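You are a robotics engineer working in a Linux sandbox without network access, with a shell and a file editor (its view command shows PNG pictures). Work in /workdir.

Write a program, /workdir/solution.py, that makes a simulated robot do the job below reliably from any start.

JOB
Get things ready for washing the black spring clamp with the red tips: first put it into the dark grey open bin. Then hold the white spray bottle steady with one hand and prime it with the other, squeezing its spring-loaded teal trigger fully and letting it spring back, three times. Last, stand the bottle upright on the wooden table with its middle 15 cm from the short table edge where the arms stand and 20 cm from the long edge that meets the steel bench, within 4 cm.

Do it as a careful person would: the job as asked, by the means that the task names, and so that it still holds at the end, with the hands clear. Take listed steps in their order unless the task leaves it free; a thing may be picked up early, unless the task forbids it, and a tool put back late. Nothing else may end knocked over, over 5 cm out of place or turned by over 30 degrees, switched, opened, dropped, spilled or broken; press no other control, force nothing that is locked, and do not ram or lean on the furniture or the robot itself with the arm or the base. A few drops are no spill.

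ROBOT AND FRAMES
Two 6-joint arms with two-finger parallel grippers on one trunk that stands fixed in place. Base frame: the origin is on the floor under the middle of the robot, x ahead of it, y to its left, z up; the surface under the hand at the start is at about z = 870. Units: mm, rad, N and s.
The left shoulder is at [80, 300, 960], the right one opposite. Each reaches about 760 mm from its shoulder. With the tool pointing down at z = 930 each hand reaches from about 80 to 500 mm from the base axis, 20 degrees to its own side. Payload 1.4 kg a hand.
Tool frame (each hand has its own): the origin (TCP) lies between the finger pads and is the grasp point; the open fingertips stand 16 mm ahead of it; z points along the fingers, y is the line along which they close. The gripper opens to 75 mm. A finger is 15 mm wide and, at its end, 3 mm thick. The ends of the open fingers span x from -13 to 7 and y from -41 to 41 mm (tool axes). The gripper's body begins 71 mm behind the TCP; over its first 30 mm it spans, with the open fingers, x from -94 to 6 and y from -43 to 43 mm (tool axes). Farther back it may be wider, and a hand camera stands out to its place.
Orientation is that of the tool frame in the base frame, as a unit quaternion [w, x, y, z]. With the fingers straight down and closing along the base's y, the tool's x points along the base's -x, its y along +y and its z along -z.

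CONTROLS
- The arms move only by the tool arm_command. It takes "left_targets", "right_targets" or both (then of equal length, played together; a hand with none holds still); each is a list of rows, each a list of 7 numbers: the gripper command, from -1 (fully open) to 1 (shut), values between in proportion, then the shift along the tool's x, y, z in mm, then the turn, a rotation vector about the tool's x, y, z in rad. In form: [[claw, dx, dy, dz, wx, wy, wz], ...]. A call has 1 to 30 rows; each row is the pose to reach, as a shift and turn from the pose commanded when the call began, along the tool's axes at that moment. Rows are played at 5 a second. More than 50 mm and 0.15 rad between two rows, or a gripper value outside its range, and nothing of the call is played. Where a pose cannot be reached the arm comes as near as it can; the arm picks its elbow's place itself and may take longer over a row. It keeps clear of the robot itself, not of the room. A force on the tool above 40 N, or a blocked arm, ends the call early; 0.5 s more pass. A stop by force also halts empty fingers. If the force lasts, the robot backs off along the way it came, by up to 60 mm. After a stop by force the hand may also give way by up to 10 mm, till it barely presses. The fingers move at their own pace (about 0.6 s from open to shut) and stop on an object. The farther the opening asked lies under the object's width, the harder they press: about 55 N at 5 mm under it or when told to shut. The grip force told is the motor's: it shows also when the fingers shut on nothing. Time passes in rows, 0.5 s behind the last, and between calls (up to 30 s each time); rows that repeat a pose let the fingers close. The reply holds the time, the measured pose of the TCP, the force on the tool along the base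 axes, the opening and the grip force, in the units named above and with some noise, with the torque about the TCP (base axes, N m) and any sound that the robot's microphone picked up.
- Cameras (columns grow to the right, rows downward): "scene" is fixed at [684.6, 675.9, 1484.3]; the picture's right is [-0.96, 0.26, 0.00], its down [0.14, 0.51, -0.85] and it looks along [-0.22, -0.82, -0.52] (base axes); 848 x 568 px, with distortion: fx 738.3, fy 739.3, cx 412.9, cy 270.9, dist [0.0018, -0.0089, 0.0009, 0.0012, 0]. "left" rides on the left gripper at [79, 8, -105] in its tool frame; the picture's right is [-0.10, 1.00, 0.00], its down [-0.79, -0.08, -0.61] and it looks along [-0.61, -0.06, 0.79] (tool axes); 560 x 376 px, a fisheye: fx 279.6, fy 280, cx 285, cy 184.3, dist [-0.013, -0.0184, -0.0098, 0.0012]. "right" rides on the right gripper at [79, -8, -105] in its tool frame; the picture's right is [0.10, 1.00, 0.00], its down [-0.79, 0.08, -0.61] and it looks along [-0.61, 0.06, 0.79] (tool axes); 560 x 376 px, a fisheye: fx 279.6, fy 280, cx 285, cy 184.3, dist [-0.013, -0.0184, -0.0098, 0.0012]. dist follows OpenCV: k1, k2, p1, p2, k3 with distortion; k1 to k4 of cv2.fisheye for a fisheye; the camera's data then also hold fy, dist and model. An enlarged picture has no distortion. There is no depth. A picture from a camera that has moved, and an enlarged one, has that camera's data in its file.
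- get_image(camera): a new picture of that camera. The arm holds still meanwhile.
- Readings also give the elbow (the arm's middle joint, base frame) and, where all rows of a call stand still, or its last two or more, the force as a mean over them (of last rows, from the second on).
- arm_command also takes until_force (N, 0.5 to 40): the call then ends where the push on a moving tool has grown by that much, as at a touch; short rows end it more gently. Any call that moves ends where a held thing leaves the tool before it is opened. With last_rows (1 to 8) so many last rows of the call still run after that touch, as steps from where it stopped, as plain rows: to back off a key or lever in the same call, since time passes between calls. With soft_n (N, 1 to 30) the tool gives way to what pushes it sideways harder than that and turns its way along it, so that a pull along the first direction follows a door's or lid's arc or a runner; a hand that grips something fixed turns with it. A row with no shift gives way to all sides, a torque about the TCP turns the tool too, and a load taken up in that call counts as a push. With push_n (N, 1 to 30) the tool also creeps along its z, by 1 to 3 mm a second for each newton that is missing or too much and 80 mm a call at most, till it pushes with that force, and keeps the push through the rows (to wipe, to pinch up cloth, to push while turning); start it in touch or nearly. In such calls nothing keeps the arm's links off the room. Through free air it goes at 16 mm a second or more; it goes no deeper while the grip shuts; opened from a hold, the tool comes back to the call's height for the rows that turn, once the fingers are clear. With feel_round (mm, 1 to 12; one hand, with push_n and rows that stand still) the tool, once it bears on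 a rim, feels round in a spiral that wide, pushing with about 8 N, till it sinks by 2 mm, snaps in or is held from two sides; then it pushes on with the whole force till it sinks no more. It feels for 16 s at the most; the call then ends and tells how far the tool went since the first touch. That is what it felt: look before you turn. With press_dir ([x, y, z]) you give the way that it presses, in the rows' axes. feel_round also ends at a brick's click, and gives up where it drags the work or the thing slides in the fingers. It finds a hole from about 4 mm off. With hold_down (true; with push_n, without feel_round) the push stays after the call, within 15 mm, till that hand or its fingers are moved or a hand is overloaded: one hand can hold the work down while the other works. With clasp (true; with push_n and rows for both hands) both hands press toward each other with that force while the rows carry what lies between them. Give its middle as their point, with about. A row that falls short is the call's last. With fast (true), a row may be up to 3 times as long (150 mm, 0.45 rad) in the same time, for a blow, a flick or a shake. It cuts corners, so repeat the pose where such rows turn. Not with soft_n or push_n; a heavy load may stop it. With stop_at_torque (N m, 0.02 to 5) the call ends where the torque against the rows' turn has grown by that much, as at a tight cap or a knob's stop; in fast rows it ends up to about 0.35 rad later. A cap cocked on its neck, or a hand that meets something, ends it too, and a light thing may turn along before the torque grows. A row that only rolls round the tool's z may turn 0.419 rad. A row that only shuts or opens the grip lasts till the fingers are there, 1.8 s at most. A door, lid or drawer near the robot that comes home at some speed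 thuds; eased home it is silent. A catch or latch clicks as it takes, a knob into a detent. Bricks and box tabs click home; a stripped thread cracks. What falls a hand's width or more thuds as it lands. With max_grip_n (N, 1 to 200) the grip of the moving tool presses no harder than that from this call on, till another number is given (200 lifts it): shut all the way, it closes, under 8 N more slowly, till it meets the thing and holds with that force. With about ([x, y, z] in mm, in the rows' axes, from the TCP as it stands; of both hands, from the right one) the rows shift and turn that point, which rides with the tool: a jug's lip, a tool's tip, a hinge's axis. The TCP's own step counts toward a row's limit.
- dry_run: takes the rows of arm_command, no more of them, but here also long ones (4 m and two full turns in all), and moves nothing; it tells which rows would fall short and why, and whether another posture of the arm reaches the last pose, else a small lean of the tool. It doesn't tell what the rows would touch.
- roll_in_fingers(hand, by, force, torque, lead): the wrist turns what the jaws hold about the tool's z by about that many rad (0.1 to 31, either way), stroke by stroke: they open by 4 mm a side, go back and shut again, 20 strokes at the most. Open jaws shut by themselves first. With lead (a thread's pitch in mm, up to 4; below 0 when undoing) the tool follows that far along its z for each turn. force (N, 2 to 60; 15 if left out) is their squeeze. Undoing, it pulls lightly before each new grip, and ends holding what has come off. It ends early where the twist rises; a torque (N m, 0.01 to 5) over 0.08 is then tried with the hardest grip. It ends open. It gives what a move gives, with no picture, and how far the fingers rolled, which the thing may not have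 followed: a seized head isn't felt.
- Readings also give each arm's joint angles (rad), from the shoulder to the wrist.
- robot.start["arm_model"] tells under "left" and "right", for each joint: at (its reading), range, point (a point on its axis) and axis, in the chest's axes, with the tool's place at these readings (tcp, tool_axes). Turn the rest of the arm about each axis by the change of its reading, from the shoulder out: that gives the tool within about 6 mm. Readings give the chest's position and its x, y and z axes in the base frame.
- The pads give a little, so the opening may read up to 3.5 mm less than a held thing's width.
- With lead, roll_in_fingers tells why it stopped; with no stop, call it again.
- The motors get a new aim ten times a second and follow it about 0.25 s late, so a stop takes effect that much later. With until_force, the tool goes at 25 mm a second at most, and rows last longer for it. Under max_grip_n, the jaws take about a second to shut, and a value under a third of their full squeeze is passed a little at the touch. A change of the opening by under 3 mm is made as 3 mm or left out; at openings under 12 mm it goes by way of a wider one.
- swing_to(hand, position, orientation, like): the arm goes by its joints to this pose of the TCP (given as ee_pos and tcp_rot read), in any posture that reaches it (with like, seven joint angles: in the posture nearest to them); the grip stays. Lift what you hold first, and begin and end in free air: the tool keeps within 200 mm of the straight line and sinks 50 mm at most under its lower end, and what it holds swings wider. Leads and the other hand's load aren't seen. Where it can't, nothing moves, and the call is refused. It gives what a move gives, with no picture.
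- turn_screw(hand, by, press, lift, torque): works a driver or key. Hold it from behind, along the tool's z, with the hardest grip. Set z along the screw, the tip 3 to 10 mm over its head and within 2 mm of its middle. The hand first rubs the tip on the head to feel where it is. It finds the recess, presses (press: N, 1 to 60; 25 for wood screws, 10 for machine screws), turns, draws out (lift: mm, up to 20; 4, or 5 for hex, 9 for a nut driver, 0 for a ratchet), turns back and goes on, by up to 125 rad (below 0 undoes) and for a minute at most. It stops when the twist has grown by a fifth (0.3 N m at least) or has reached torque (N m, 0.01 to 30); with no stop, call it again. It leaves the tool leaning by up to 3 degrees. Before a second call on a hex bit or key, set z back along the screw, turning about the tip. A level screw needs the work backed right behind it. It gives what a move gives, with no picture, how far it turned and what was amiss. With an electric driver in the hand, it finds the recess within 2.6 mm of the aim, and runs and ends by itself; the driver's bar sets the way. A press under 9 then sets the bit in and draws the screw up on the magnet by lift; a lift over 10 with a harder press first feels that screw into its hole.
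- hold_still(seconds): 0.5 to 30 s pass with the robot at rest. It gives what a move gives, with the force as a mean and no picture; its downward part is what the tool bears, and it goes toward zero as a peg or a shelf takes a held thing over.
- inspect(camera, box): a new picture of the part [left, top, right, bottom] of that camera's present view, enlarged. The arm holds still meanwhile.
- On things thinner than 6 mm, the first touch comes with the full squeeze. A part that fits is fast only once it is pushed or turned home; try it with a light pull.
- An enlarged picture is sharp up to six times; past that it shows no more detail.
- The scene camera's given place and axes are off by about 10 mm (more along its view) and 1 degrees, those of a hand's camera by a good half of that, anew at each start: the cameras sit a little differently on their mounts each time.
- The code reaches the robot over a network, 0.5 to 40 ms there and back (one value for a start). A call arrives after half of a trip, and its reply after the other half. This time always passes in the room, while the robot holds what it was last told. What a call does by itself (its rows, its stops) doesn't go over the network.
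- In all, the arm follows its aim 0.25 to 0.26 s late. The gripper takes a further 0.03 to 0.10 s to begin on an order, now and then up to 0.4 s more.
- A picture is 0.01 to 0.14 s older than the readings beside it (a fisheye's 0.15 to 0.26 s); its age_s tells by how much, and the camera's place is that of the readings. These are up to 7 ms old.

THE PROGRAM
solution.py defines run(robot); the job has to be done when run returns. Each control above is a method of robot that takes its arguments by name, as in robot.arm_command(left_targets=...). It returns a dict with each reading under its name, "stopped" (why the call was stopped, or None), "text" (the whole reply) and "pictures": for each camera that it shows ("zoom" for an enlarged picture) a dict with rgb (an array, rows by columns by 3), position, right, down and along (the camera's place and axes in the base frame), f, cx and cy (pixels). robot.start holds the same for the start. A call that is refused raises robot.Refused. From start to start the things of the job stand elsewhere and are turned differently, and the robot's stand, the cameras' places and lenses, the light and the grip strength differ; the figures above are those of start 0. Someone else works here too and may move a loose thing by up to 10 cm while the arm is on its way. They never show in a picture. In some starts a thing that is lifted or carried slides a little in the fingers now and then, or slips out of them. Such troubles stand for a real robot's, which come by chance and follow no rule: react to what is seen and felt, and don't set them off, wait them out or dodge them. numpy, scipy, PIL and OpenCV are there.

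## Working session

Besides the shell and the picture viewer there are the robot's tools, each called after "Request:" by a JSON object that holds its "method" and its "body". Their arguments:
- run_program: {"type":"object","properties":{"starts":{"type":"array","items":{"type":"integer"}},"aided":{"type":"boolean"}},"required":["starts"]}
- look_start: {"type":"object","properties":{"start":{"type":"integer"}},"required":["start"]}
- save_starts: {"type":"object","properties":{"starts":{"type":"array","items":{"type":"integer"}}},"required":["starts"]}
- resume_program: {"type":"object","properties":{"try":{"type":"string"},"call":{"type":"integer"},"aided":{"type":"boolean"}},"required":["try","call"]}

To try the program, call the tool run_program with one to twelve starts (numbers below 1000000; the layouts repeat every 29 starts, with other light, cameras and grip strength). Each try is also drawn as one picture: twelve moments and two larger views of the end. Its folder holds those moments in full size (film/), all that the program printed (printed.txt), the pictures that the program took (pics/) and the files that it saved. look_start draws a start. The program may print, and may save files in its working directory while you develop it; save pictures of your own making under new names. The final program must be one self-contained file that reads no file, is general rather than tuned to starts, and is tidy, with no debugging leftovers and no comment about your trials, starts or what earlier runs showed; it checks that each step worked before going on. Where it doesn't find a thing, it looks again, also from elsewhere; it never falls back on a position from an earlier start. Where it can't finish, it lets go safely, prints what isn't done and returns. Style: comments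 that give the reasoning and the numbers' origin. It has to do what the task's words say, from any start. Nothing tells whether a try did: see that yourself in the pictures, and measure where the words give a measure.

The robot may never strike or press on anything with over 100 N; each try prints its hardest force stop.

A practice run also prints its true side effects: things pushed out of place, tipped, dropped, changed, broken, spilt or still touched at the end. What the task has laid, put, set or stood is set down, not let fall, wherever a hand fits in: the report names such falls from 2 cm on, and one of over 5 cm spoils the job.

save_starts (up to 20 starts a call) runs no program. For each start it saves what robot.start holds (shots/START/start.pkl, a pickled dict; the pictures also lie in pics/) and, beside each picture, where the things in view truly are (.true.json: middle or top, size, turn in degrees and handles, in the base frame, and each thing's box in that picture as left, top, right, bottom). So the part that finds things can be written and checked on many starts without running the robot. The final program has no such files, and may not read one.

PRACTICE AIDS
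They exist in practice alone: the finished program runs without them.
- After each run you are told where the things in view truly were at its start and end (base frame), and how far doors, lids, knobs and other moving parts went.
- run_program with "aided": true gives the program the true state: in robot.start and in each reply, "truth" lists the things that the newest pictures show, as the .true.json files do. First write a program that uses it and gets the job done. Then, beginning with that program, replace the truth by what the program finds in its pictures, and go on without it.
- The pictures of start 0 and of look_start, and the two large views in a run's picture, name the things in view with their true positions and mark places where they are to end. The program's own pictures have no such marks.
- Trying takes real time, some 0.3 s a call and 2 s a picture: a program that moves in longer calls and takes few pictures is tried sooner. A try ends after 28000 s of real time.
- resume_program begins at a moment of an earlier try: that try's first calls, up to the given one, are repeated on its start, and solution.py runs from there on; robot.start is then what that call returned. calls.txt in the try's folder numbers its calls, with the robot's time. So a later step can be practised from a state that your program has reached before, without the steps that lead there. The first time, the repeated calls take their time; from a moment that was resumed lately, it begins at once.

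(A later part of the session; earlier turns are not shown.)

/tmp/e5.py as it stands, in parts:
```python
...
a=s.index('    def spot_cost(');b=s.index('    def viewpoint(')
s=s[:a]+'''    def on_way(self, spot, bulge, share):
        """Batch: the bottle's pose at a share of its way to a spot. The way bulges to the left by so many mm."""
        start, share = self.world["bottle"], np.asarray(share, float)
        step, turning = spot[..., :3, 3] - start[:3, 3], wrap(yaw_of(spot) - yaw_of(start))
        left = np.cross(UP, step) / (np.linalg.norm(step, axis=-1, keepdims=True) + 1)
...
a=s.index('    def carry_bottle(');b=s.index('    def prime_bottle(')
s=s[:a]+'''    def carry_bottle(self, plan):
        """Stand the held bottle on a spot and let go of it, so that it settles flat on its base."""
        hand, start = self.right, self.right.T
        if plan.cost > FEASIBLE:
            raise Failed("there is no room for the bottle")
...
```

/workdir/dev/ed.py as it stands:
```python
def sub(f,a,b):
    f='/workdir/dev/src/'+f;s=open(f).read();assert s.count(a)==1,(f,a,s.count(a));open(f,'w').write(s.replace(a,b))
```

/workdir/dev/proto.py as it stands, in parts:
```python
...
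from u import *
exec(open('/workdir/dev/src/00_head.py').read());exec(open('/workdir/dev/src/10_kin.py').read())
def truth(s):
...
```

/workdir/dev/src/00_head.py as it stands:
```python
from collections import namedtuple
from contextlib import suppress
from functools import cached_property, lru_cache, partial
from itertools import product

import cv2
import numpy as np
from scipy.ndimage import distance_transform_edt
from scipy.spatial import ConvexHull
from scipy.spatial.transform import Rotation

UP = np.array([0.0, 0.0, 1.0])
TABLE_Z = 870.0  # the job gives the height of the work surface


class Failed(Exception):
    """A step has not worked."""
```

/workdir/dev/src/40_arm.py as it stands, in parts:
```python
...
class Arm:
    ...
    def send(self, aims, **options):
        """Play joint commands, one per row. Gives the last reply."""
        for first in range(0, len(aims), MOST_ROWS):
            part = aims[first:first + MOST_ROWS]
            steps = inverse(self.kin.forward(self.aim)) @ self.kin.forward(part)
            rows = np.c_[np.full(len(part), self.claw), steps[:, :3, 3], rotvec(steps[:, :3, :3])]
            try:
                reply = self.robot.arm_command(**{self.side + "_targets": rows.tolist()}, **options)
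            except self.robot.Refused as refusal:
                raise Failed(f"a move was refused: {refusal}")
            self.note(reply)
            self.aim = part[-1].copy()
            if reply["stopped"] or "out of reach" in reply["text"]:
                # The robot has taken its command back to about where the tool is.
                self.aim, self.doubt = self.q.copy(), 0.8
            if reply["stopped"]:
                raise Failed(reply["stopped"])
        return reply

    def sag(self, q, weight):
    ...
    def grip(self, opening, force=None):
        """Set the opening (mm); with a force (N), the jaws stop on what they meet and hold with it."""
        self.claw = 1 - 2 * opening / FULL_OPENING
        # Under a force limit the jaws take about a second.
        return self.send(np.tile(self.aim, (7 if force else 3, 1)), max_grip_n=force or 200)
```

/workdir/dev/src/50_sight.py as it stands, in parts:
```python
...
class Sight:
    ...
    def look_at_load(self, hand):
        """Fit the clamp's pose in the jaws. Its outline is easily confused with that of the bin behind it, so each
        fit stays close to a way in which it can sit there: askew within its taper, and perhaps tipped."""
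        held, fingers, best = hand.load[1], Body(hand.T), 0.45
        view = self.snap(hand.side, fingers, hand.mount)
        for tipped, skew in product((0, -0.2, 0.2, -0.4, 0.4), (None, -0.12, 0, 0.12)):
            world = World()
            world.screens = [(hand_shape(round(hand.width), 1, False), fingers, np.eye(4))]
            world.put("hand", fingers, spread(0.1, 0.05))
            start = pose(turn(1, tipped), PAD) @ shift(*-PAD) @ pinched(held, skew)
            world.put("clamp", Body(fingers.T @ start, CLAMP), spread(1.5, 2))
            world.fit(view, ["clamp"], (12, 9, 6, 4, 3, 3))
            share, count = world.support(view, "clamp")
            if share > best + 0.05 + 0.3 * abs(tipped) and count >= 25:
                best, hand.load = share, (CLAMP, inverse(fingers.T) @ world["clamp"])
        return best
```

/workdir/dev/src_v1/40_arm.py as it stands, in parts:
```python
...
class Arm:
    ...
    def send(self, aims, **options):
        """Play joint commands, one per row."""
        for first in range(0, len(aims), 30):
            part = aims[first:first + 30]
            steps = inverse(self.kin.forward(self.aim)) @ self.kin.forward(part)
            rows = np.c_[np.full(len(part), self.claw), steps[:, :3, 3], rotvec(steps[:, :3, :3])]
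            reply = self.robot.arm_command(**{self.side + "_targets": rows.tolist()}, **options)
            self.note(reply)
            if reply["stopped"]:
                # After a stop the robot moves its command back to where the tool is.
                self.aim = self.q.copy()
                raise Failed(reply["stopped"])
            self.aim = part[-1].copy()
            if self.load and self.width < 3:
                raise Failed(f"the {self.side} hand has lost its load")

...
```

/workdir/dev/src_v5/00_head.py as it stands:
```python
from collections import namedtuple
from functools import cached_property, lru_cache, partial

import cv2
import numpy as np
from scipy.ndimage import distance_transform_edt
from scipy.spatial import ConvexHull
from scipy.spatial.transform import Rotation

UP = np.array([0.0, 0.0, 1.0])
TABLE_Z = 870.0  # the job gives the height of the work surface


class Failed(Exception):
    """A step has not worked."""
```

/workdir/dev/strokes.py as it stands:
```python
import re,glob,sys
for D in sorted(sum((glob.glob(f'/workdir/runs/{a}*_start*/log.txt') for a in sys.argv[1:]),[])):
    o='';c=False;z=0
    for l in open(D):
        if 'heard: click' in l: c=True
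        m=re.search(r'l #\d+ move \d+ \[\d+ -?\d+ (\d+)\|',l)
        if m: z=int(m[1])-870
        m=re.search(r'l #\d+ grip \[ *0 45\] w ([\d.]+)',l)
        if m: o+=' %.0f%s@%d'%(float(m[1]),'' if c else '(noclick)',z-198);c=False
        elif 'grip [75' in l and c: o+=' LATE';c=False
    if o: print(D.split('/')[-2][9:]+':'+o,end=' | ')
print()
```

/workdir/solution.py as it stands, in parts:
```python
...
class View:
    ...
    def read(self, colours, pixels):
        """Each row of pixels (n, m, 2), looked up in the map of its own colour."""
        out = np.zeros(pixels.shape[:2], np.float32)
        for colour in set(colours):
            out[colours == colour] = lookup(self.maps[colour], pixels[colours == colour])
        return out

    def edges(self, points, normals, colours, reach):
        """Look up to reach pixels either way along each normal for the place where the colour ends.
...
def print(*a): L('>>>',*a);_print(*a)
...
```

```bash
cd /workdir; cat dev/src/55_plan.py
```

```text
# ---------------------------------------------------------------- planning
# Costs are in millimetres of clearance. Poses are good to 2 or 3 mm after a close look, so less than
# 7 mm of clearance or of reach counts heavily, and a plan that costs over FEASIBLE is not used. One that
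# costs over EASY is not used where a better one can be brought about.
FEASIBLE, EASY = 45.0, 28.0
# Where a hand is to go and how far open. choice holds the search's own values, for planning again;
# drawback is a further cost that does not make a plan unsafe; end is where a drag ends.
Plan = namedtuple("Plan", "cost pose opening choice drawback end", defaults=[None, None, None, 0.0, None])


def tight(room, wanted=20.0):
    return 0.4 * short_of(room, wanted) + 3 * short_of(room, 7) + 10 * short_of(room, 3)


# Where the clamp can be pinched as it lies: place along it, its width there, the opening to come with, and
# a cost that grows with the distance from its weight, which is at the waist.
CLAMP_SITES = (-12, 54, 75, 3), (1, 49, 75, 0), (14, 45, 73, 2.5), (26, 41, 69, 7)
PINCH_RANGES = (-0.8, 0.8), (-0.14, 0.14), (0.5, 1.7), (-6, 6)  # skew, tilt, dip (rad) and offset aside
TIP_HEIGHT = 2.5  # of the lower fingertip over the table; the clamp is 16.5 high
HEAD_GRIP_HEIGHT = 254.0  # the middle of the bottle's head
LANDS_SHORT = 14.0  # the bottle's weight bends the wrist, so it hangs some 3 degrees aslant, foot toward the robot
STAND_OFF = 60.0  # the fingers are clear of the bottle from this far back
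GOAL = np.array([150.0, 200.0, 0.0])  # from the table's short edge and from its bench edge


class Planner:
    """Chooses poses and ways that the arms can reach and that keep clear of everything known."""

    def __init__(self, world, hands):
        self.world, self.hands, self.hand_room = world, hands, HandRoom()
        self.corner = None  # the table's pose, once it is measured
        self.tried = []  # the pinches used so far, as (site, way): if another is needed, it is to be a new one
        self.drags_left = 10
        self.wall_margin = 4.0  # for the error in how the clamp sits in the jaws

    def solids(self, without):
        """What stands on the table, but for the named things, as (shape, pose)."""
        things = [(self.world.bodies[name].shape, self.world[name]) for name in self.world.things() if name not in without]
        return things + ([] if self.corner is None else [(CLUTTER, self.corner)])

    def obstacles(self, without):
        """Points on all things and hands but the named ones."""
        clouds = [apply(T, shape.cloud) for shape, T in self.solids(without)]
        clouds += [apply(hand.T @ T, shape.cloud) for hand in self.hands if hand.side not in without for shape, T in hand.parts(0)]
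        return np.vstack(clouds + [np.zeros((1, 3))])

    def room(self, T, width, points):
        """Batch: the hand's clearance from the points, and that of its body and camera from the table."""
        return np.minimum(self.hand_room(T, width, points), apply(T, np.vstack(PALM + CAMERA))[..., 2].min(-1) - TABLE_Z)

    def load_room(self, shape, T, without=()):
        """Batch: clearance of a carried shape from the other things."""
        points = apply(T, shape.cloud[::len(shape.cloud) // 150])
        return np.min([other.distance(place, points, FAR).min(-1) for other, place in self.solids(without)], axis=0)

    def clearance(self, hand, q, points):
        """Batch: the least clearance of a hand, its load and its wrist with the arm at joints q."""
        T, wrist = hand.poses(q), hand.kin.links(q)[2]
        rooms = [self.room(T, hand.width, points), T[:, 2, 3] - TABLE_Z]
        if hand.load:
            shape, held = hand.load
            rooms += [self.load_room(shape, T @ held), apply(T @ held, np.vstack(shape.corners))[..., 2].min(-1) - TABLE_Z]
        # The wrist and the pitch joint's housing, as balls.
        for centre in (wrist[:, :3, 3], apply(wrist, -WRIST_LINK * UP)):
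            rooms.append(np.linalg.norm(centre[:, None] - points[::5], axis=2).min(1) - 45)
        return np.min(rooms, axis=0)

    def clear_of_all(self, hand, T, wanted, up=0):
        """T, drawn in till it is within reach, and raised by up or till the hand has the wanted clearance."""
        inward = (hand.kin.root - T[:3, 3]) * [1, 1, 0]
        q, reach = hand.solve(pose(T[:3, :3], T[:3, 3] + np.outer(np.linspace(0, 0.2, 40), inward)))
        q = hand.raised(q[np.argmax(np.minimum(reach, 5))], np.arange(up, 300, 10))
        return hand.poses(q[np.argmax(np.minimum(self.clearance(hand, q, self.obstacles([hand.side])), wanted))])

    def route(self, hand, q):
        """A joint path to q through free air: straight if there is room, else over as high an arch as it takes."""
        points, best = self.obstacles([hand.side]), (np.inf, None)
        for up, down in ((0, 0), (0, 50), (50, 0), (60, 60), (120, 120), (200, 200), (300, 300)):
            vias = hand.q, hand.raised(hand.q, up), hand.raised(q, down), q
            path = np.vstack([np.linspace(a, b, 25) for a, b in zip(vias, vias[1:])])
            room = self.clearance(hand, path, points)
            # On the way, 25 mm covers the arm's lag and its unknown error. Near the ends it has what it has.
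            along = np.r_[0, np.cumsum(np.linalg.norm(np.diff(hand.poses(path)[:, :3, 3], axis=0), axis=1))]
            wanted = np.minimum(25, np.minimum(room[0] + 0.15 * along, room[-1] + 0.15 * (along[-1] - along)) - 3)
            lack = np.max(wanted - room)
            if np.all(path[:, 1] > hand.kin.low[1]) and lack < best[0] - 1:
                best = lack, path
            if best[0] <= 0:
                break
        if best[0] > 10 or room[-1] < 0:
            raise Failed(f"there is no free way for the {hand.side} hand")
        return best[1]

    @staticmethod
    def pinch_pose(clamp, site, way, skew, tilt, dip, aside):
        """Batch: the hand at one of the clamp's sites, pointing toward one end of it or the other."""
        along, _, opening, _ = CLAMP_SITES[site]
        R = turn(2, skew + way * np.pi / 2) @ turn(0, tilt) @ turn(1, np.pi / 2 + dip)
        place = np.stack([aside, along + 0 * aside, 0 * aside], -1) - R @ PAD
        place[..., 2] = TIP_HEIGHT - (R[..., 2, :] @ box((4, -3), (-opening / 2 - 3, opening / 2 + 3), [14.5]).T).min(-1)
        return clamp @ pose(R, place)

    def pinch_cost(self, hand, points, clamp, site, way, skew, tilt, dip, aside):
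        """Batch: the cost of such a pinch among the obstacles' points."""
        _, _, opening, price = CLAMP_SITES[site]
        T = self.pinch_pose(clamp, site, way, skew, tilt, dip, aside)
        q, reach = hand.solve(T)
        # Skewed jaws turn the clamp as they close. Tilted ones leave one fingertip higher on its side.
        turned = short_of(CLAMP_TAPER, abs(skew))
        total = (price + tight(reach, 15) + 3 * abs(skew) + 25 * turned + 0.3 * abs(aside)
                 + 1.2 * short_of(3, (opening - 13) * abs(tilt)))
        ok = total < 2 * FEASIBLE
        total[~ok] += 100
        if ok.any():
            above = hand.poses(hand.raised(q[ok], 25))
            total[ok] += tight(np.minimum(self.room(T[ok], opening, points), self.room(above, opening, points)))
            total[ok] += 2 * short_of(self.hand_room((inverse(clamp) @ T)[ok], opening, CLAMP_WEDGE.cloud), 7)
        return total

    def pinch_at(self, hand, site, way, earlier=None):
        """The best pinch of the clamp by one site and way."""
        clamp, points = self.world["clamp"], self.obstacles([hand.side, "clamp"])
        choice, least = minimise(partial(self.pinch_cost, hand, points, clamp, site, way), PINCH_RANGES, 1000, earlier)
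        return Plan(least, self.pinch_pose(clamp, site, way, *choice), CLAMP_SITES[site][2], (site, way, choice))

    def pinch(self, hand):
        """How to take the clamp so that it can also be laid low into the bin."""
        def with_release(plan):
            site, way, _ = plan.choice
            release = self.release_of(hand, pinched(inverse(plan.pose) @ self.world["clamp"]), CLAMP_SITES[site][1])
            return plan.cost + short_of(25, plan.cost) + release.cost + release.drawback + 6 * self.tried.count((site, way))

        plans = sorted((self.pinch_at(hand, site, way) for site in range(len(CLAMP_SITES)) for way in (-1, 1)),
                       key=lambda plan: plan.cost)
        return min((plan for plan in plans[:4] if plan.cost < FEASIBLE), key=with_release, default=plans[0])

    def dragged(self, along, askew, length):
        """Batch: the clamp's pose when a point on its axis has been drawn so far over the table, at an angle to
        that axis. It swings in behind the point like a cart, the more slowly the nearer that is to its middle."""
        left = 2 * np.arctan(np.tan(askew / 2) * np.exp(-length * along / (along ** 2 + CLAMP.radius ** 2)))
        R = turn(2, askew - left)
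        return self.world["clamp"] @ pose(R, along[:, None] * ([0, 1, 0] - R[..., 1]) + length[:, None] * turn(2, askew)[..., 1])

    def drag_by(self, hand, along, askew, length, earlier=None):
        """How to press shut fingertips on that point and draw it as far along that way as the hand has room."""
        clamp, points = self.world["clamp"], self.obstacles([hand.side, "clamp"])
        ahead = clamp[:3, :3] @ turn(2, askew)[:, 1]
        # They slip by up to a quarter of the way, so they begin behind the axis. 19 mm up, their corners touch.
        start = apply(clamp, [0, along, 19]) - 5 * ahead
        bearing = np.arctan2(*(start - hand.kin.root)[1::-1])

        def poses(stage, drawn, heading, dip, roll, veering, dipping):
            R = aimed(bearing + heading + stage * drawn * veering, dip + stage * drawn * dipping, roll)
            return pose(R, start + np.multiply.outer(stage * drawn, ahead) - R @ [3, 0, 16])

        def drawback(drawn):
            return 25 * (1 - drawn / length)

        def cost(drawn, *angles):
            stages = [poses(stage, drawn, *angles) for stage in (0, 0.25, 0.5, 0.75, 1)]
            # The fingertips hold only when the hand lies on its side. Their narrow edges slide.
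            total = (tight(np.min([hand.solve(T)[1] for T in stages], axis=0), 12) + drawback(drawn)
                     + 300 * np.hypot(*angles[3:]) + 5 * short_of(abs(angles[2]), 1.5) + 100 * short_of(abs(angles[2]), 1.08))
            ok = total < 2 * FEASIBLE
            total[~ok] += 300
            if ok.any():
                total[ok] += tight(np.min([self.room(T[ok], 0, points) for T in stages], axis=0) + 2)
            return total

        # On the way the hand may veer and dip, by so many rad a millimetre.
        searches = [((20, length), (-0.7, 0.7), (0.25, 1.2), rolls, (-0.006, 0.006), (-0.002, 0.007))
                    for rolls in ((-1.9, -0.95), (0.95, 1.9)) if earlier is None or earlier[3] * rolls[0] > 0]
        choice, least = min((minimise(cost, ranges, 5000, earlier) for ranges in searches), key=lambda found: found[1])
        return Plan(least - drawback(choice[0]), poses(0, *choice), 0.0, (along, askew, length, choice), drawback(choice[0]), poses(1, *choice))

    def drag(self, hand):
        """How to draw a clamp that cannot be pinched as it lies toward a place where it can."""
        points = self.obstacles([hand.side, "clamp"])

        def cost(site, way, along, askew, length, *pinch):
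            total = self.pinch_cost(hand, points, self.dragged(along, askew, length), site, way, *pinch) + 0.08 * length
            total += 3 * short_of(along * np.cos(askew), -20)  # a cart that is pushed swings out by chance
            ok = total < 3 * FEASIBLE
            total[~ok] += 100
            if ok.any():  # to brush a neighbour does no harm, to shove it does
                stages = [self.dragged(along[ok], askew[ok], share * length[ok]) for share in np.linspace(0.2, 1, 5)]
                total[ok] += 2 * np.sum([short_of(self.load_room(CLAMP, T, ["clamp"]), 4) for T in stages], axis=0)
            return total

        # The best point to draw it by may be one that the hand cannot get at. Then each part of it has its turn.
        plans = [Plan(np.inf)]
        for alongs in ((-45, 42), (34, 42), (-45, 10)):
            for sector in np.linspace((-4, -3), (3, 4), 8) * np.pi / 4:
                ranges = alongs, sector, (25, 150), (-0.5, 0.5), PINCH_RANGES[1], (0.62, 1.2), PINCH_RANGES[3]
                goal, price = min((minimise(partial(cost, *grasp), ranges, 4000) for grasp in ((3, -1), (1, -1), (1, 1))),
                                  key=lambda found: found[1])
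                if price < 2 * FEASIBLE:
                    plan = self.drag_by(hand, *goal[:3])
                    plans.append(plan._replace(drawback=plan.drawback + price))
            if min(plan.cost + plan.drawback for plan in plans) < 2 * EASY:
                break
        return min(plans, key=lambda plan: plan.cost + plan.drawback + 100 * (plan.cost > FEASIBLE))

    def pinch_or_drag(self, hand, earlier=None):
        """A pinch, unless it is hard and a drag makes for an easier one. An earlier plan is kept if the clamp
        is still there and the plan still about as good."""
        if earlier:
            again = self.pinch_at(hand, *earlier.choice) if earlier.end is None else self.drag_by(hand, *earlier.choice)
            if again.cost < min(earlier.cost + 10, FEASIBLE) and gap(again.pose, earlier.pose)[0] < 25:
                return again
        pinch = self.pinch(hand)
        hardness = pinch.cost + 3 * len(self.tried)
        if hardness < EASY or not self.drags_left:
            return pinch
        drag = self.drag(hand)
        return drag if drag.cost < FEASIBLE and (drag.drawback < hardness - 5 or pinch.cost > FEASIBLE) else pinch

    def release_of(self, hand, held, width, earlier=None):
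        """How to lay a clamp that is so held into the bin. The arm is too short to point straight down into a
        far bin, so the hand leans over the rim and gets as low as that allows."""
        bin_, points = self.world["bin"], self.obstacles([hand.side, "clamp"])
        corners, middle = apply(held, np.vstack(CLAMP.corners)), apply(held, CLAMP.middle)
        bearing = np.arctan2(*(bin_[:3, 3] - hand.kin.root)[1::-1])
        floor, opening = TABLE_Z + BIN_WALL, min(width + 12, FULL_OPENING)

        def poses(x, y, height, heading, dip, roll):
            R = aimed(bearing + heading, dip, roll)
            place = apply(bin_, np.stack([x, y, 0 * x], -1)) - R @ middle
            place[..., 2] = floor + height - (R[..., 2, :] @ corners.T).min(-1)
            return pose(R, place)

        def drawback(T, height):
            """The job wants falls under 2 cm and allows none over 5. The lowest point counts, and the middle."""
            fall = apply(T, middle)[..., 2] - floor - CLAMP.middle[2]
            return 0.2 * (fall + height) + 0.2 * short_of(17, fall) + 0.2 * short_of(17, height) + 0.6 * short_of(42, fall)

        def cost(x, y, height, *turns):
            T = poses(x, y, height, *turns)
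            q, reach = hand.solve(T)
            stages = [T] + [hand.poses(hand.raised(q, up)) for up in (30, 60)]
            walls = np.full(len(T), FAR)
            for stage in stages:
                inside = apply(inverse(bin_) @ stage, corners)
                gaps = (np.array(BIN_HALF) - BIN_WALL - abs(inside[..., :2])).min(-1)
                walls = np.minimum(walls, (gaps + short_of(BIN_HEIGHT, inside[..., 2])).min(-1))
            total = tight(reach, 10) + tight(walls - self.wall_margin, 12) + drawback(T, height)
            ok = total < 4 * FEASIBLE
            total[~ok] += 300
            if ok.any():
                total[ok] += tight(np.min([self.room(stage[ok], opening, points) for stage in stages], axis=0), 12)
            return total

        ranges = (-25, 25), (-25, 25), (2, 60), (-1.2, 1.2), (0.2, 1.7), (-1.0, 1.0)
        choice, least = minimise(cost, ranges, 5000, earlier)
        T = poses(*choice)
        return Plan(least - drawback(T, choice[2]), T, opening, choice, drawback(T, choice[2]))

    def release(self, hand, earlier=None):
        return self.release_of(hand, hand.load[1], hand.width, earlier and earlier.choice)

    def head_grip(self, hand, earlier=None):
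        """How to take the bottle. The jaws take its head from the nozzle's side and from a little above. So it
        hangs upright by its own weight, and the trigger below stays free."""
        bottle, points = self.world["bottle"], self.obstacles([hand.side, "bottle"])
        own = apply(bottle, BOTTLE.cloud[BOTTLE.cloud[:, 2] > 100])
        to_goal = self.spot(*GOAL[:2], np.pi) @ inverse(bottle)  # the same grip is to reach that far

        def poses(skew, dip, forward):
            place = np.stack([forward, 0 * forward, HEAD_GRIP_HEIGHT + 0 * forward], -1)
            return bottle @ pose(aimed(np.pi + skew, dip), place) @ shift(5, 0, -5)

        def cost(skew, dip, forward):
            T = poses(skew, dip, forward)
            return (tight(hand.solve(T)[1], 25) + tight(hand.solve(to_goal @ T)[1], 15)
                    + tight(self.room(T, FULL_OPENING, points), 30) + tight(self.hand_room(T, FULL_OPENING, own), 9)
                    + 20 * abs(skew) + 15 * abs(dip - 0.5) + 0.4 * forward)

        choice, least = minimise(cost, ((-0.5, 0.5), (-0.3, 1.2), (0, 25)), 500, earlier and earlier.choice)
        return Plan(least, poses(*choice), FULL_OPENING, choice)

    @staticmethod
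    def squeeze_pose(dip):
        """Batch: the priming hand in the bottle's frame. It comes from the side and slightly from below, under
        the other hand, with its jaws round the back of the collar and the trigger's lower end."""
        return pose(aimed(np.pi / 2, dip), [(TRIGGER_FRONT - COLLAR_RADIUS) / 2, -4, 200])

    def squeeze(self, hand, earlier=None):
        """How to get at the trigger while the other hand holds the head."""
        bottle = self.world["bottle"]
        points = np.vstack([self.obstacles([hand.side, "bottle"]), apply(bottle, BOTTLE.cloud[BOTTLE.cloud[:, 2] > 226])])

        def cost(dip):
            T = bottle @ self.squeeze_pose(dip)
            return tight(hand.solve(T)[1]) + tight(self.room(T, FULL_OPENING, points), 12) + 5 * abs(dip + 0.2)

        choice, least = minimise(cost, [(-0.45, 0)], 30, earlier and earlier.choice)
        return Plan(least, bottle @ self.squeeze_pose(*choice), FULL_OPENING, choice)

    def on_way(self, spot, bulge, share):
        """Batch: the bottle's pose at a share of its way to a spot. The way bulges to the left by so many mm."""
        start, share = self.world["bottle"], np.asarray(share, float)
        step, turning = spot[..., :3, 3] - start[:3, 3], wrap(yaw_of(spot) - yaw_of(start))
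        left = np.cross(UP, step) / (np.linalg.norm(step, axis=-1, keepdims=True) + 1)
        place = start[:3, 3] + share[..., None] * step + (4 * share * (1 - share) * bulge)[..., None] * left
        return pose(turn(2, yaw_of(start) + share * turning), place)

    def carrying(self, holder, spot, bulge, share):
        """Batch: the pose of the hand that holds the bottle on that way."""
        T = self.on_way(spot, bulge, share) @ inverse(self.world["bottle"]) @ holder.T
        outward = (T[..., :3, 3] - holder.kin.root) * [1, 1, 0]
        lead = LANDS_SHORT * np.asarray(share)[..., None] * outward / np.linalg.norm(outward, axis=-1, keepdims=True)
        return pose(T[..., :3, :3], T[..., :3, 3] + lead)

    def spot(self, x, y, yaw):
        """Batch: a pose on the table, measured from its corner."""
        return self.corner @ pose(turn(2, yaw), np.stack([x, y, 0 * x], -1))

    def carry_cost(self, holder, spots, bulge):
        """Batch: the cost of carrying the held bottle to spots. It may pass close by a thing, but should stand free."""
        shares = np.linspace(1, 0, 6, endpoint=False)
        way = [self.on_way(spots, bulge, share) for share in shares]
        rooms = [self.load_room(BOTTLE, T, ["bottle"]) for T in way]
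        reach = np.min([holder.solve(self.carrying(holder, spots, bulge, share))[1] for share in shares], axis=0)
        foot = np.min([apply(inverse(self.corner) @ T, BOTTLE.corners[0][:24])[..., :2].min((1, 2)) for T in way], axis=0)
        return (tight(reach, 15) + tight(rooms[0], 25) + 0.5 * tight(np.min(rooms, axis=0), 25) + tight(foot - 15, 25)
                + 0.03 * abs(bulge))

    def priming_spot(self, holder, squeezer):
        """Where to stand the held bottle so that both hands reach it. None if it will do as it stands."""
        here, points = inverse(self.corner) @ self.world["bottle"], self.obstacles(["left", "right", "bottle"])

        def cost(x, y, yaw, bulge):
            spots = self.spot(x, y, yaw)
            to_goal, from_here = (np.hypot(x - place[0], y - place[1]) for place in (GOAL, here[:, 3]))
            # Well off its last place, since standing it there is a later step, but no farther than need be.
            total = self.carry_cost(holder, spots, bulge) + short_of(to_goal, 75) + 0.01 * (to_goal + from_here) + 2 * abs(yaw - np.pi)
            for back in (0, -STAND_OFF):
                T = spots @ self.squeeze_pose(-0.25) @ shift(z=back)
                total += tight(squeezer.solve(T)[1], 35) / 2 + tight(self.room(T, FULL_OPENING, points), 30) / 2
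            return total

        (*spot, bulge), least = minimise(cost, ((50, 300), (50, 420), (np.pi - 0.6, np.pi + 1.2), (-80, 80)), 1000)
        if cost(*np.c_[[*here[:2, 3], yaw_of(here) % (2 * np.pi), 0]])[0] > min(least + 8, FEASIBLE):
            return Plan(least, self.spot(*spot), choice=bulge)
        return None

    def last_spot(self, holder):
        """Where to stand the held bottle in the end: at the goal, or as near to it as other things leave room."""
        def spots(off, bearing, yaw):
            return self.spot(GOAL[0] + off * np.cos(bearing), GOAL[1] + off * np.sin(bearing), yaw)

        def cost(off, bearing, yaw, bulge):
            return self.carry_cost(holder, spots(off, bearing, yaw), bulge) + 0.3 * off + 0.03 * off ** 2 + 5 * abs(yaw - np.pi)

        (*spot, bulge), least = minimise(cost, ((0, 28), (-4, 4), (np.pi - 1.2, np.pi + 1.2), (-80, 80)), 1000)
        return Plan(least - 0.03 * spot[0] ** 2, spots(*spot), choice=bulge)

    def viewpoint(self, hand, place):
        """A pose in free air from which the hand's camera looks down on a place as steeply as it can."""
        points, bearing = self.obstacles([hand.side]), np.arctan2(*(place - hand.kin.root)[1::-1])

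        def poses(x, y, z, heading, dip, roll):
            return pose(aimed(bearing + heading, dip, roll), place + np.stack([x, y, z], -1) @ turn(2, bearing).T)

        def cost(*values):
            T = poses(*values)
            camera = T @ hand.mount
            x, y, z = apply(inverse(camera), place).T
            eye = camera[:, :3, 3] - place
            # The fingers hide the lower half of the picture, so the place is to show in the upper one.
            outside = short_of(0.55, abs(np.arctan2(x, z))) + short_of(0.1, abs(np.arctan2(y, z) + 0.25))
            return (tight(hand.solve(T)[1]) + 2 * tight(self.room(T, hand.width, points), 40) + 200 * outside
                    + 40 * np.linalg.norm(eye[:, :2], axis=1) / eye[:, 2] + 0.1 * abs(eye[:, 2] - 250) + 4 * abs(values[5]))

        return poses(*minimise(cost, ((-250, 120), (-120, 120), (130, 330), (-0.7, 0.7), (0.3, 1.6), (-1.6, 1.6)), 3000)[0])
```

```bash
cd /workdir; python3 dev/strokes.py 037 038 039 04 | tr '|' '\n' | awk '{printf "%s | ", $0} END {print ""}' | fold -w 220
```

```text
16: 43@-1 50@1 49@1  |  17: 43@1 43@-1 43@-2  |  18: 32(noclick)@1 49@0 49@0 50@-2  |  19: 44@-1 50@0 50@0  |  20: 44@0 44@-2 48@1  |  21: 44@1 44@-1 44@-2  |  18: 43@-1 48@-1 48@-1  |  32: 43@1 43@0 44@-3  |  33: 43@-2 
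48@0 44@0  |  51: 43@0 49@0 44@-1  |  52: 43@0 43@-1 48@1  |  56: 46@0 43@-1 43@1  |  57: 48@1 47@1 43@1  |  87: 46@0 44@0 46@0  |  36: 47@1 50@0 50@0  |  38: 44@0 44@0 47@0  |  39: 43@1 49@1 49@1  |  41: 43@-1 43@0 43@-
1  |  53: 48@1 49@1 46@-1  |  56: 44@-1 49@0 49@0  |  39: 48@1 46@0 48@0  |  53: 49@0 48@-1 49@-1  |  14: 43@1 44@1 44@0  |  43: 43@1 43@0 43@0  |  72: 43@-1 43@-1 43@-1  |  116: 44@1 48@1 46@1  |  117: 43@0 43@1 43@0  |
  118: 43@0 44@-1 44@-1  |  119: 43@0 48@0 43@1  |  120: 43@1 43@-2 43@0  |  121: 43@0 48@1 43@-1  |  122: 49@0 49@0 49@0  |  123: 49@1 49@1 49@0  |  124: 43@0 48@-1 48@-1  |  125: 44@0 44@1 44@1  |  126: 43@-1 43@-1 43@
0  |  127: 48@2 48@2 49@2  |  128: 42@1 42@0 42@2  |  129: 44@1 44@0 43@0  |  130: 48@2 42@0 43@1  |  131: 43@-1 42@0 42@-1  |  132: 43@1 43@2 LATE 43@2  |  133: 43@0 43@0 43@-1  |  134: 48@1 44@-1 43@-1  |  135: 48@1 43
@-1 49@1  |  136: 49@3 43@1 43@1  |  137: 49@2 49@2 49@3  |  138: 49@2 49@2 48@1  |  139: 48@2 49@2 50@4  |  140: 48@1 48@0 49@0  |  141: 49@3 49@0 50@0  |  142: 43@2 43@1 51@6  |  143: 49@2 49@2 49@2  |  144: 49@2 49@2 
49@0  |   | 
```

```bash
cd /workdir; cp -r dev/src dev/src_v6; cat > /tmp/e.py <<'EOF'
exec(open('/workdir/dev/ed.py').read())
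sub('00_head.py','from collections import namedtuple','''"""Put the spring clamp into the bin, prime the spray bottle, and stand it 150 and 200 mm from the table's edges.

The arms' readings are some degrees off and the cameras give no depth, so all positions come from fitting
models of the things to their outlines in the pictures (World, Sight). Each look from a hand also tells where
that hand truly is (Hand). Grips and ways are searched for within the arms' reach and clear of everything seen
(Planner). The steps (Job) look again before each touch and check their result. After a failure the hands
withdraw, the table is looked over anew and the step is repeated.

Units: mm, rad, N.
"""
from collections import namedtuple''')
sub('40_arm.py','"""Play joint commands, one per row. Gives the last reply."""','"""Play joint commands, one per row."""')
sub('40_arm.py','''                raise Failed(reply["stopped"])
        return reply
''','''                raise Failed(reply["stopped"])
''')
sub('40_arm.py','        return self.send(np.tile(self.aim, (7','        self.send(np.tile(self.aim, (7')
sub('50_sight.py','''@ world["clamp"])
        return best''','''@ world["clamp"])''')
EOF
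python3 /tmp/e.py; tail -c 200 dev/src/50_sight.py | cat -A | tail -3; dev/build.sh final; python3 -m pyflakes solution.py 2>&1 | head; python3 -m pycodestyle --max-line-length=130 solution.py 2>&1 | head -3
awk 'length>120 {print FILENAME": "FNR": "length}' dev/src/[0-9]*.py | awk '{print $1,$2,$3}' | tr '\n' ';'
python3 - <<'EOF'
import ast,re,collections
src=open('/workdir/solution.py').read();t=ast.parse(src)
defs=set()
for n in ast.walk(t):
    if isinstance(n,(ast.FunctionDef,ast.ClassDef)): defs.add(n.name)
    elif isinstance(n,ast.Name) and isinstance(n.ctx,ast.Store): defs.add(n.id)
    elif isinstance(n,ast.Attribute) and isinstance(n.ctx,ast.Store): defs.add(n.attr)
    elif isinstance(n,ast.alias): defs.add(n.asname or n.name)
    elif isinstance(n,ast.arg): defs.add(n.arg)
used={n.id for n in ast.walk(t) if isinstance(n,ast.Name) and isinstance(n.ctx,ast.Load)}|{n.attr for n in ast.walk(t) if isinstance(n,ast.Attribute) and isinstance(n.ctx,ast.Load)}
print('\nunused',defs-used)
# per-function unused locals / args
for f in ast.walk(t):
    if isinstance(f,ast.FunctionDef):
        st={n.id for n in ast.walk(f) if isinstance(n,ast.Name) and isinstance(n.ctx,ast.Store)}|{a.arg for a in f.args.args}
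        ld={n.id for n in ast.walk(f) if isinstance(n,ast.Name) and isinstance(n.ctx,ast.Load)}
        if st-ld-{'_','self'}: print(f.name,st-ld-{'_','self'})
print(len(src.splitlines()))
EOF
```

```text
are, count = world.support(view, "clamp")$
            if share > best + 0.05 + 0.3 * abs(tipped) and count >= 25:$
                best, hand.load = share, (CLAMP, inverse(fingers.T) @ world["clamp"])$
built
python3.13: No module named pyflakes
python3.13: No module named pycodestyle
dev/src/20_shapes.py: 56: 125;dev/src/25_models.py: 30: 127;dev/src/30_view.py: 73: 132;dev/src/35_world.py: 149: 130;dev/src/35_world.py: 200: 122;dev/src/35_world.py: 209: 123;dev/src/36_table.py: 30: 121;dev/src/37_mount.py: 10: 122;dev/src/45_room.py: 16: 124;dev/src/50_sight.py: 11: 121;dev/src/50_sight.py: 47: 131;dev/src/50_sight.py: 50: 126;dev/src/55_plan.py: 40: 123;dev/src/55_plan.py: 46: 131;dev/src/55_plan.py: 51: 121;dev/src/55_plan.py: 64: 123;dev/src/55_plan.py: 102: 121;dev/src/55_plan.py: 133: 124;dev/src/55_plan.py: 144: 129;dev/src/55_plan.py: 165: 126;dev/src/55_plan.py: 176: 144;dev/src/55_plan.py: 197: 122;dev/src/55_plan.py: 237: 123;dev/src/55_plan.py: 292: 122;dev/src/55_plan.py: 326: 122;dev/src/55_plan.py: 338: 135;dev/src/55_plan.py: 355: 128;dev/src/55_plan.py: 375: 124;dev/src/55_plan.py: 377: 124;dev/src/60_job.py: 198: 121;dev/src/60_job.py: 308: 131;
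unused {'__getitem__', 'run', '__contains__', 'on_table', '__call__', '_'}
1936
```

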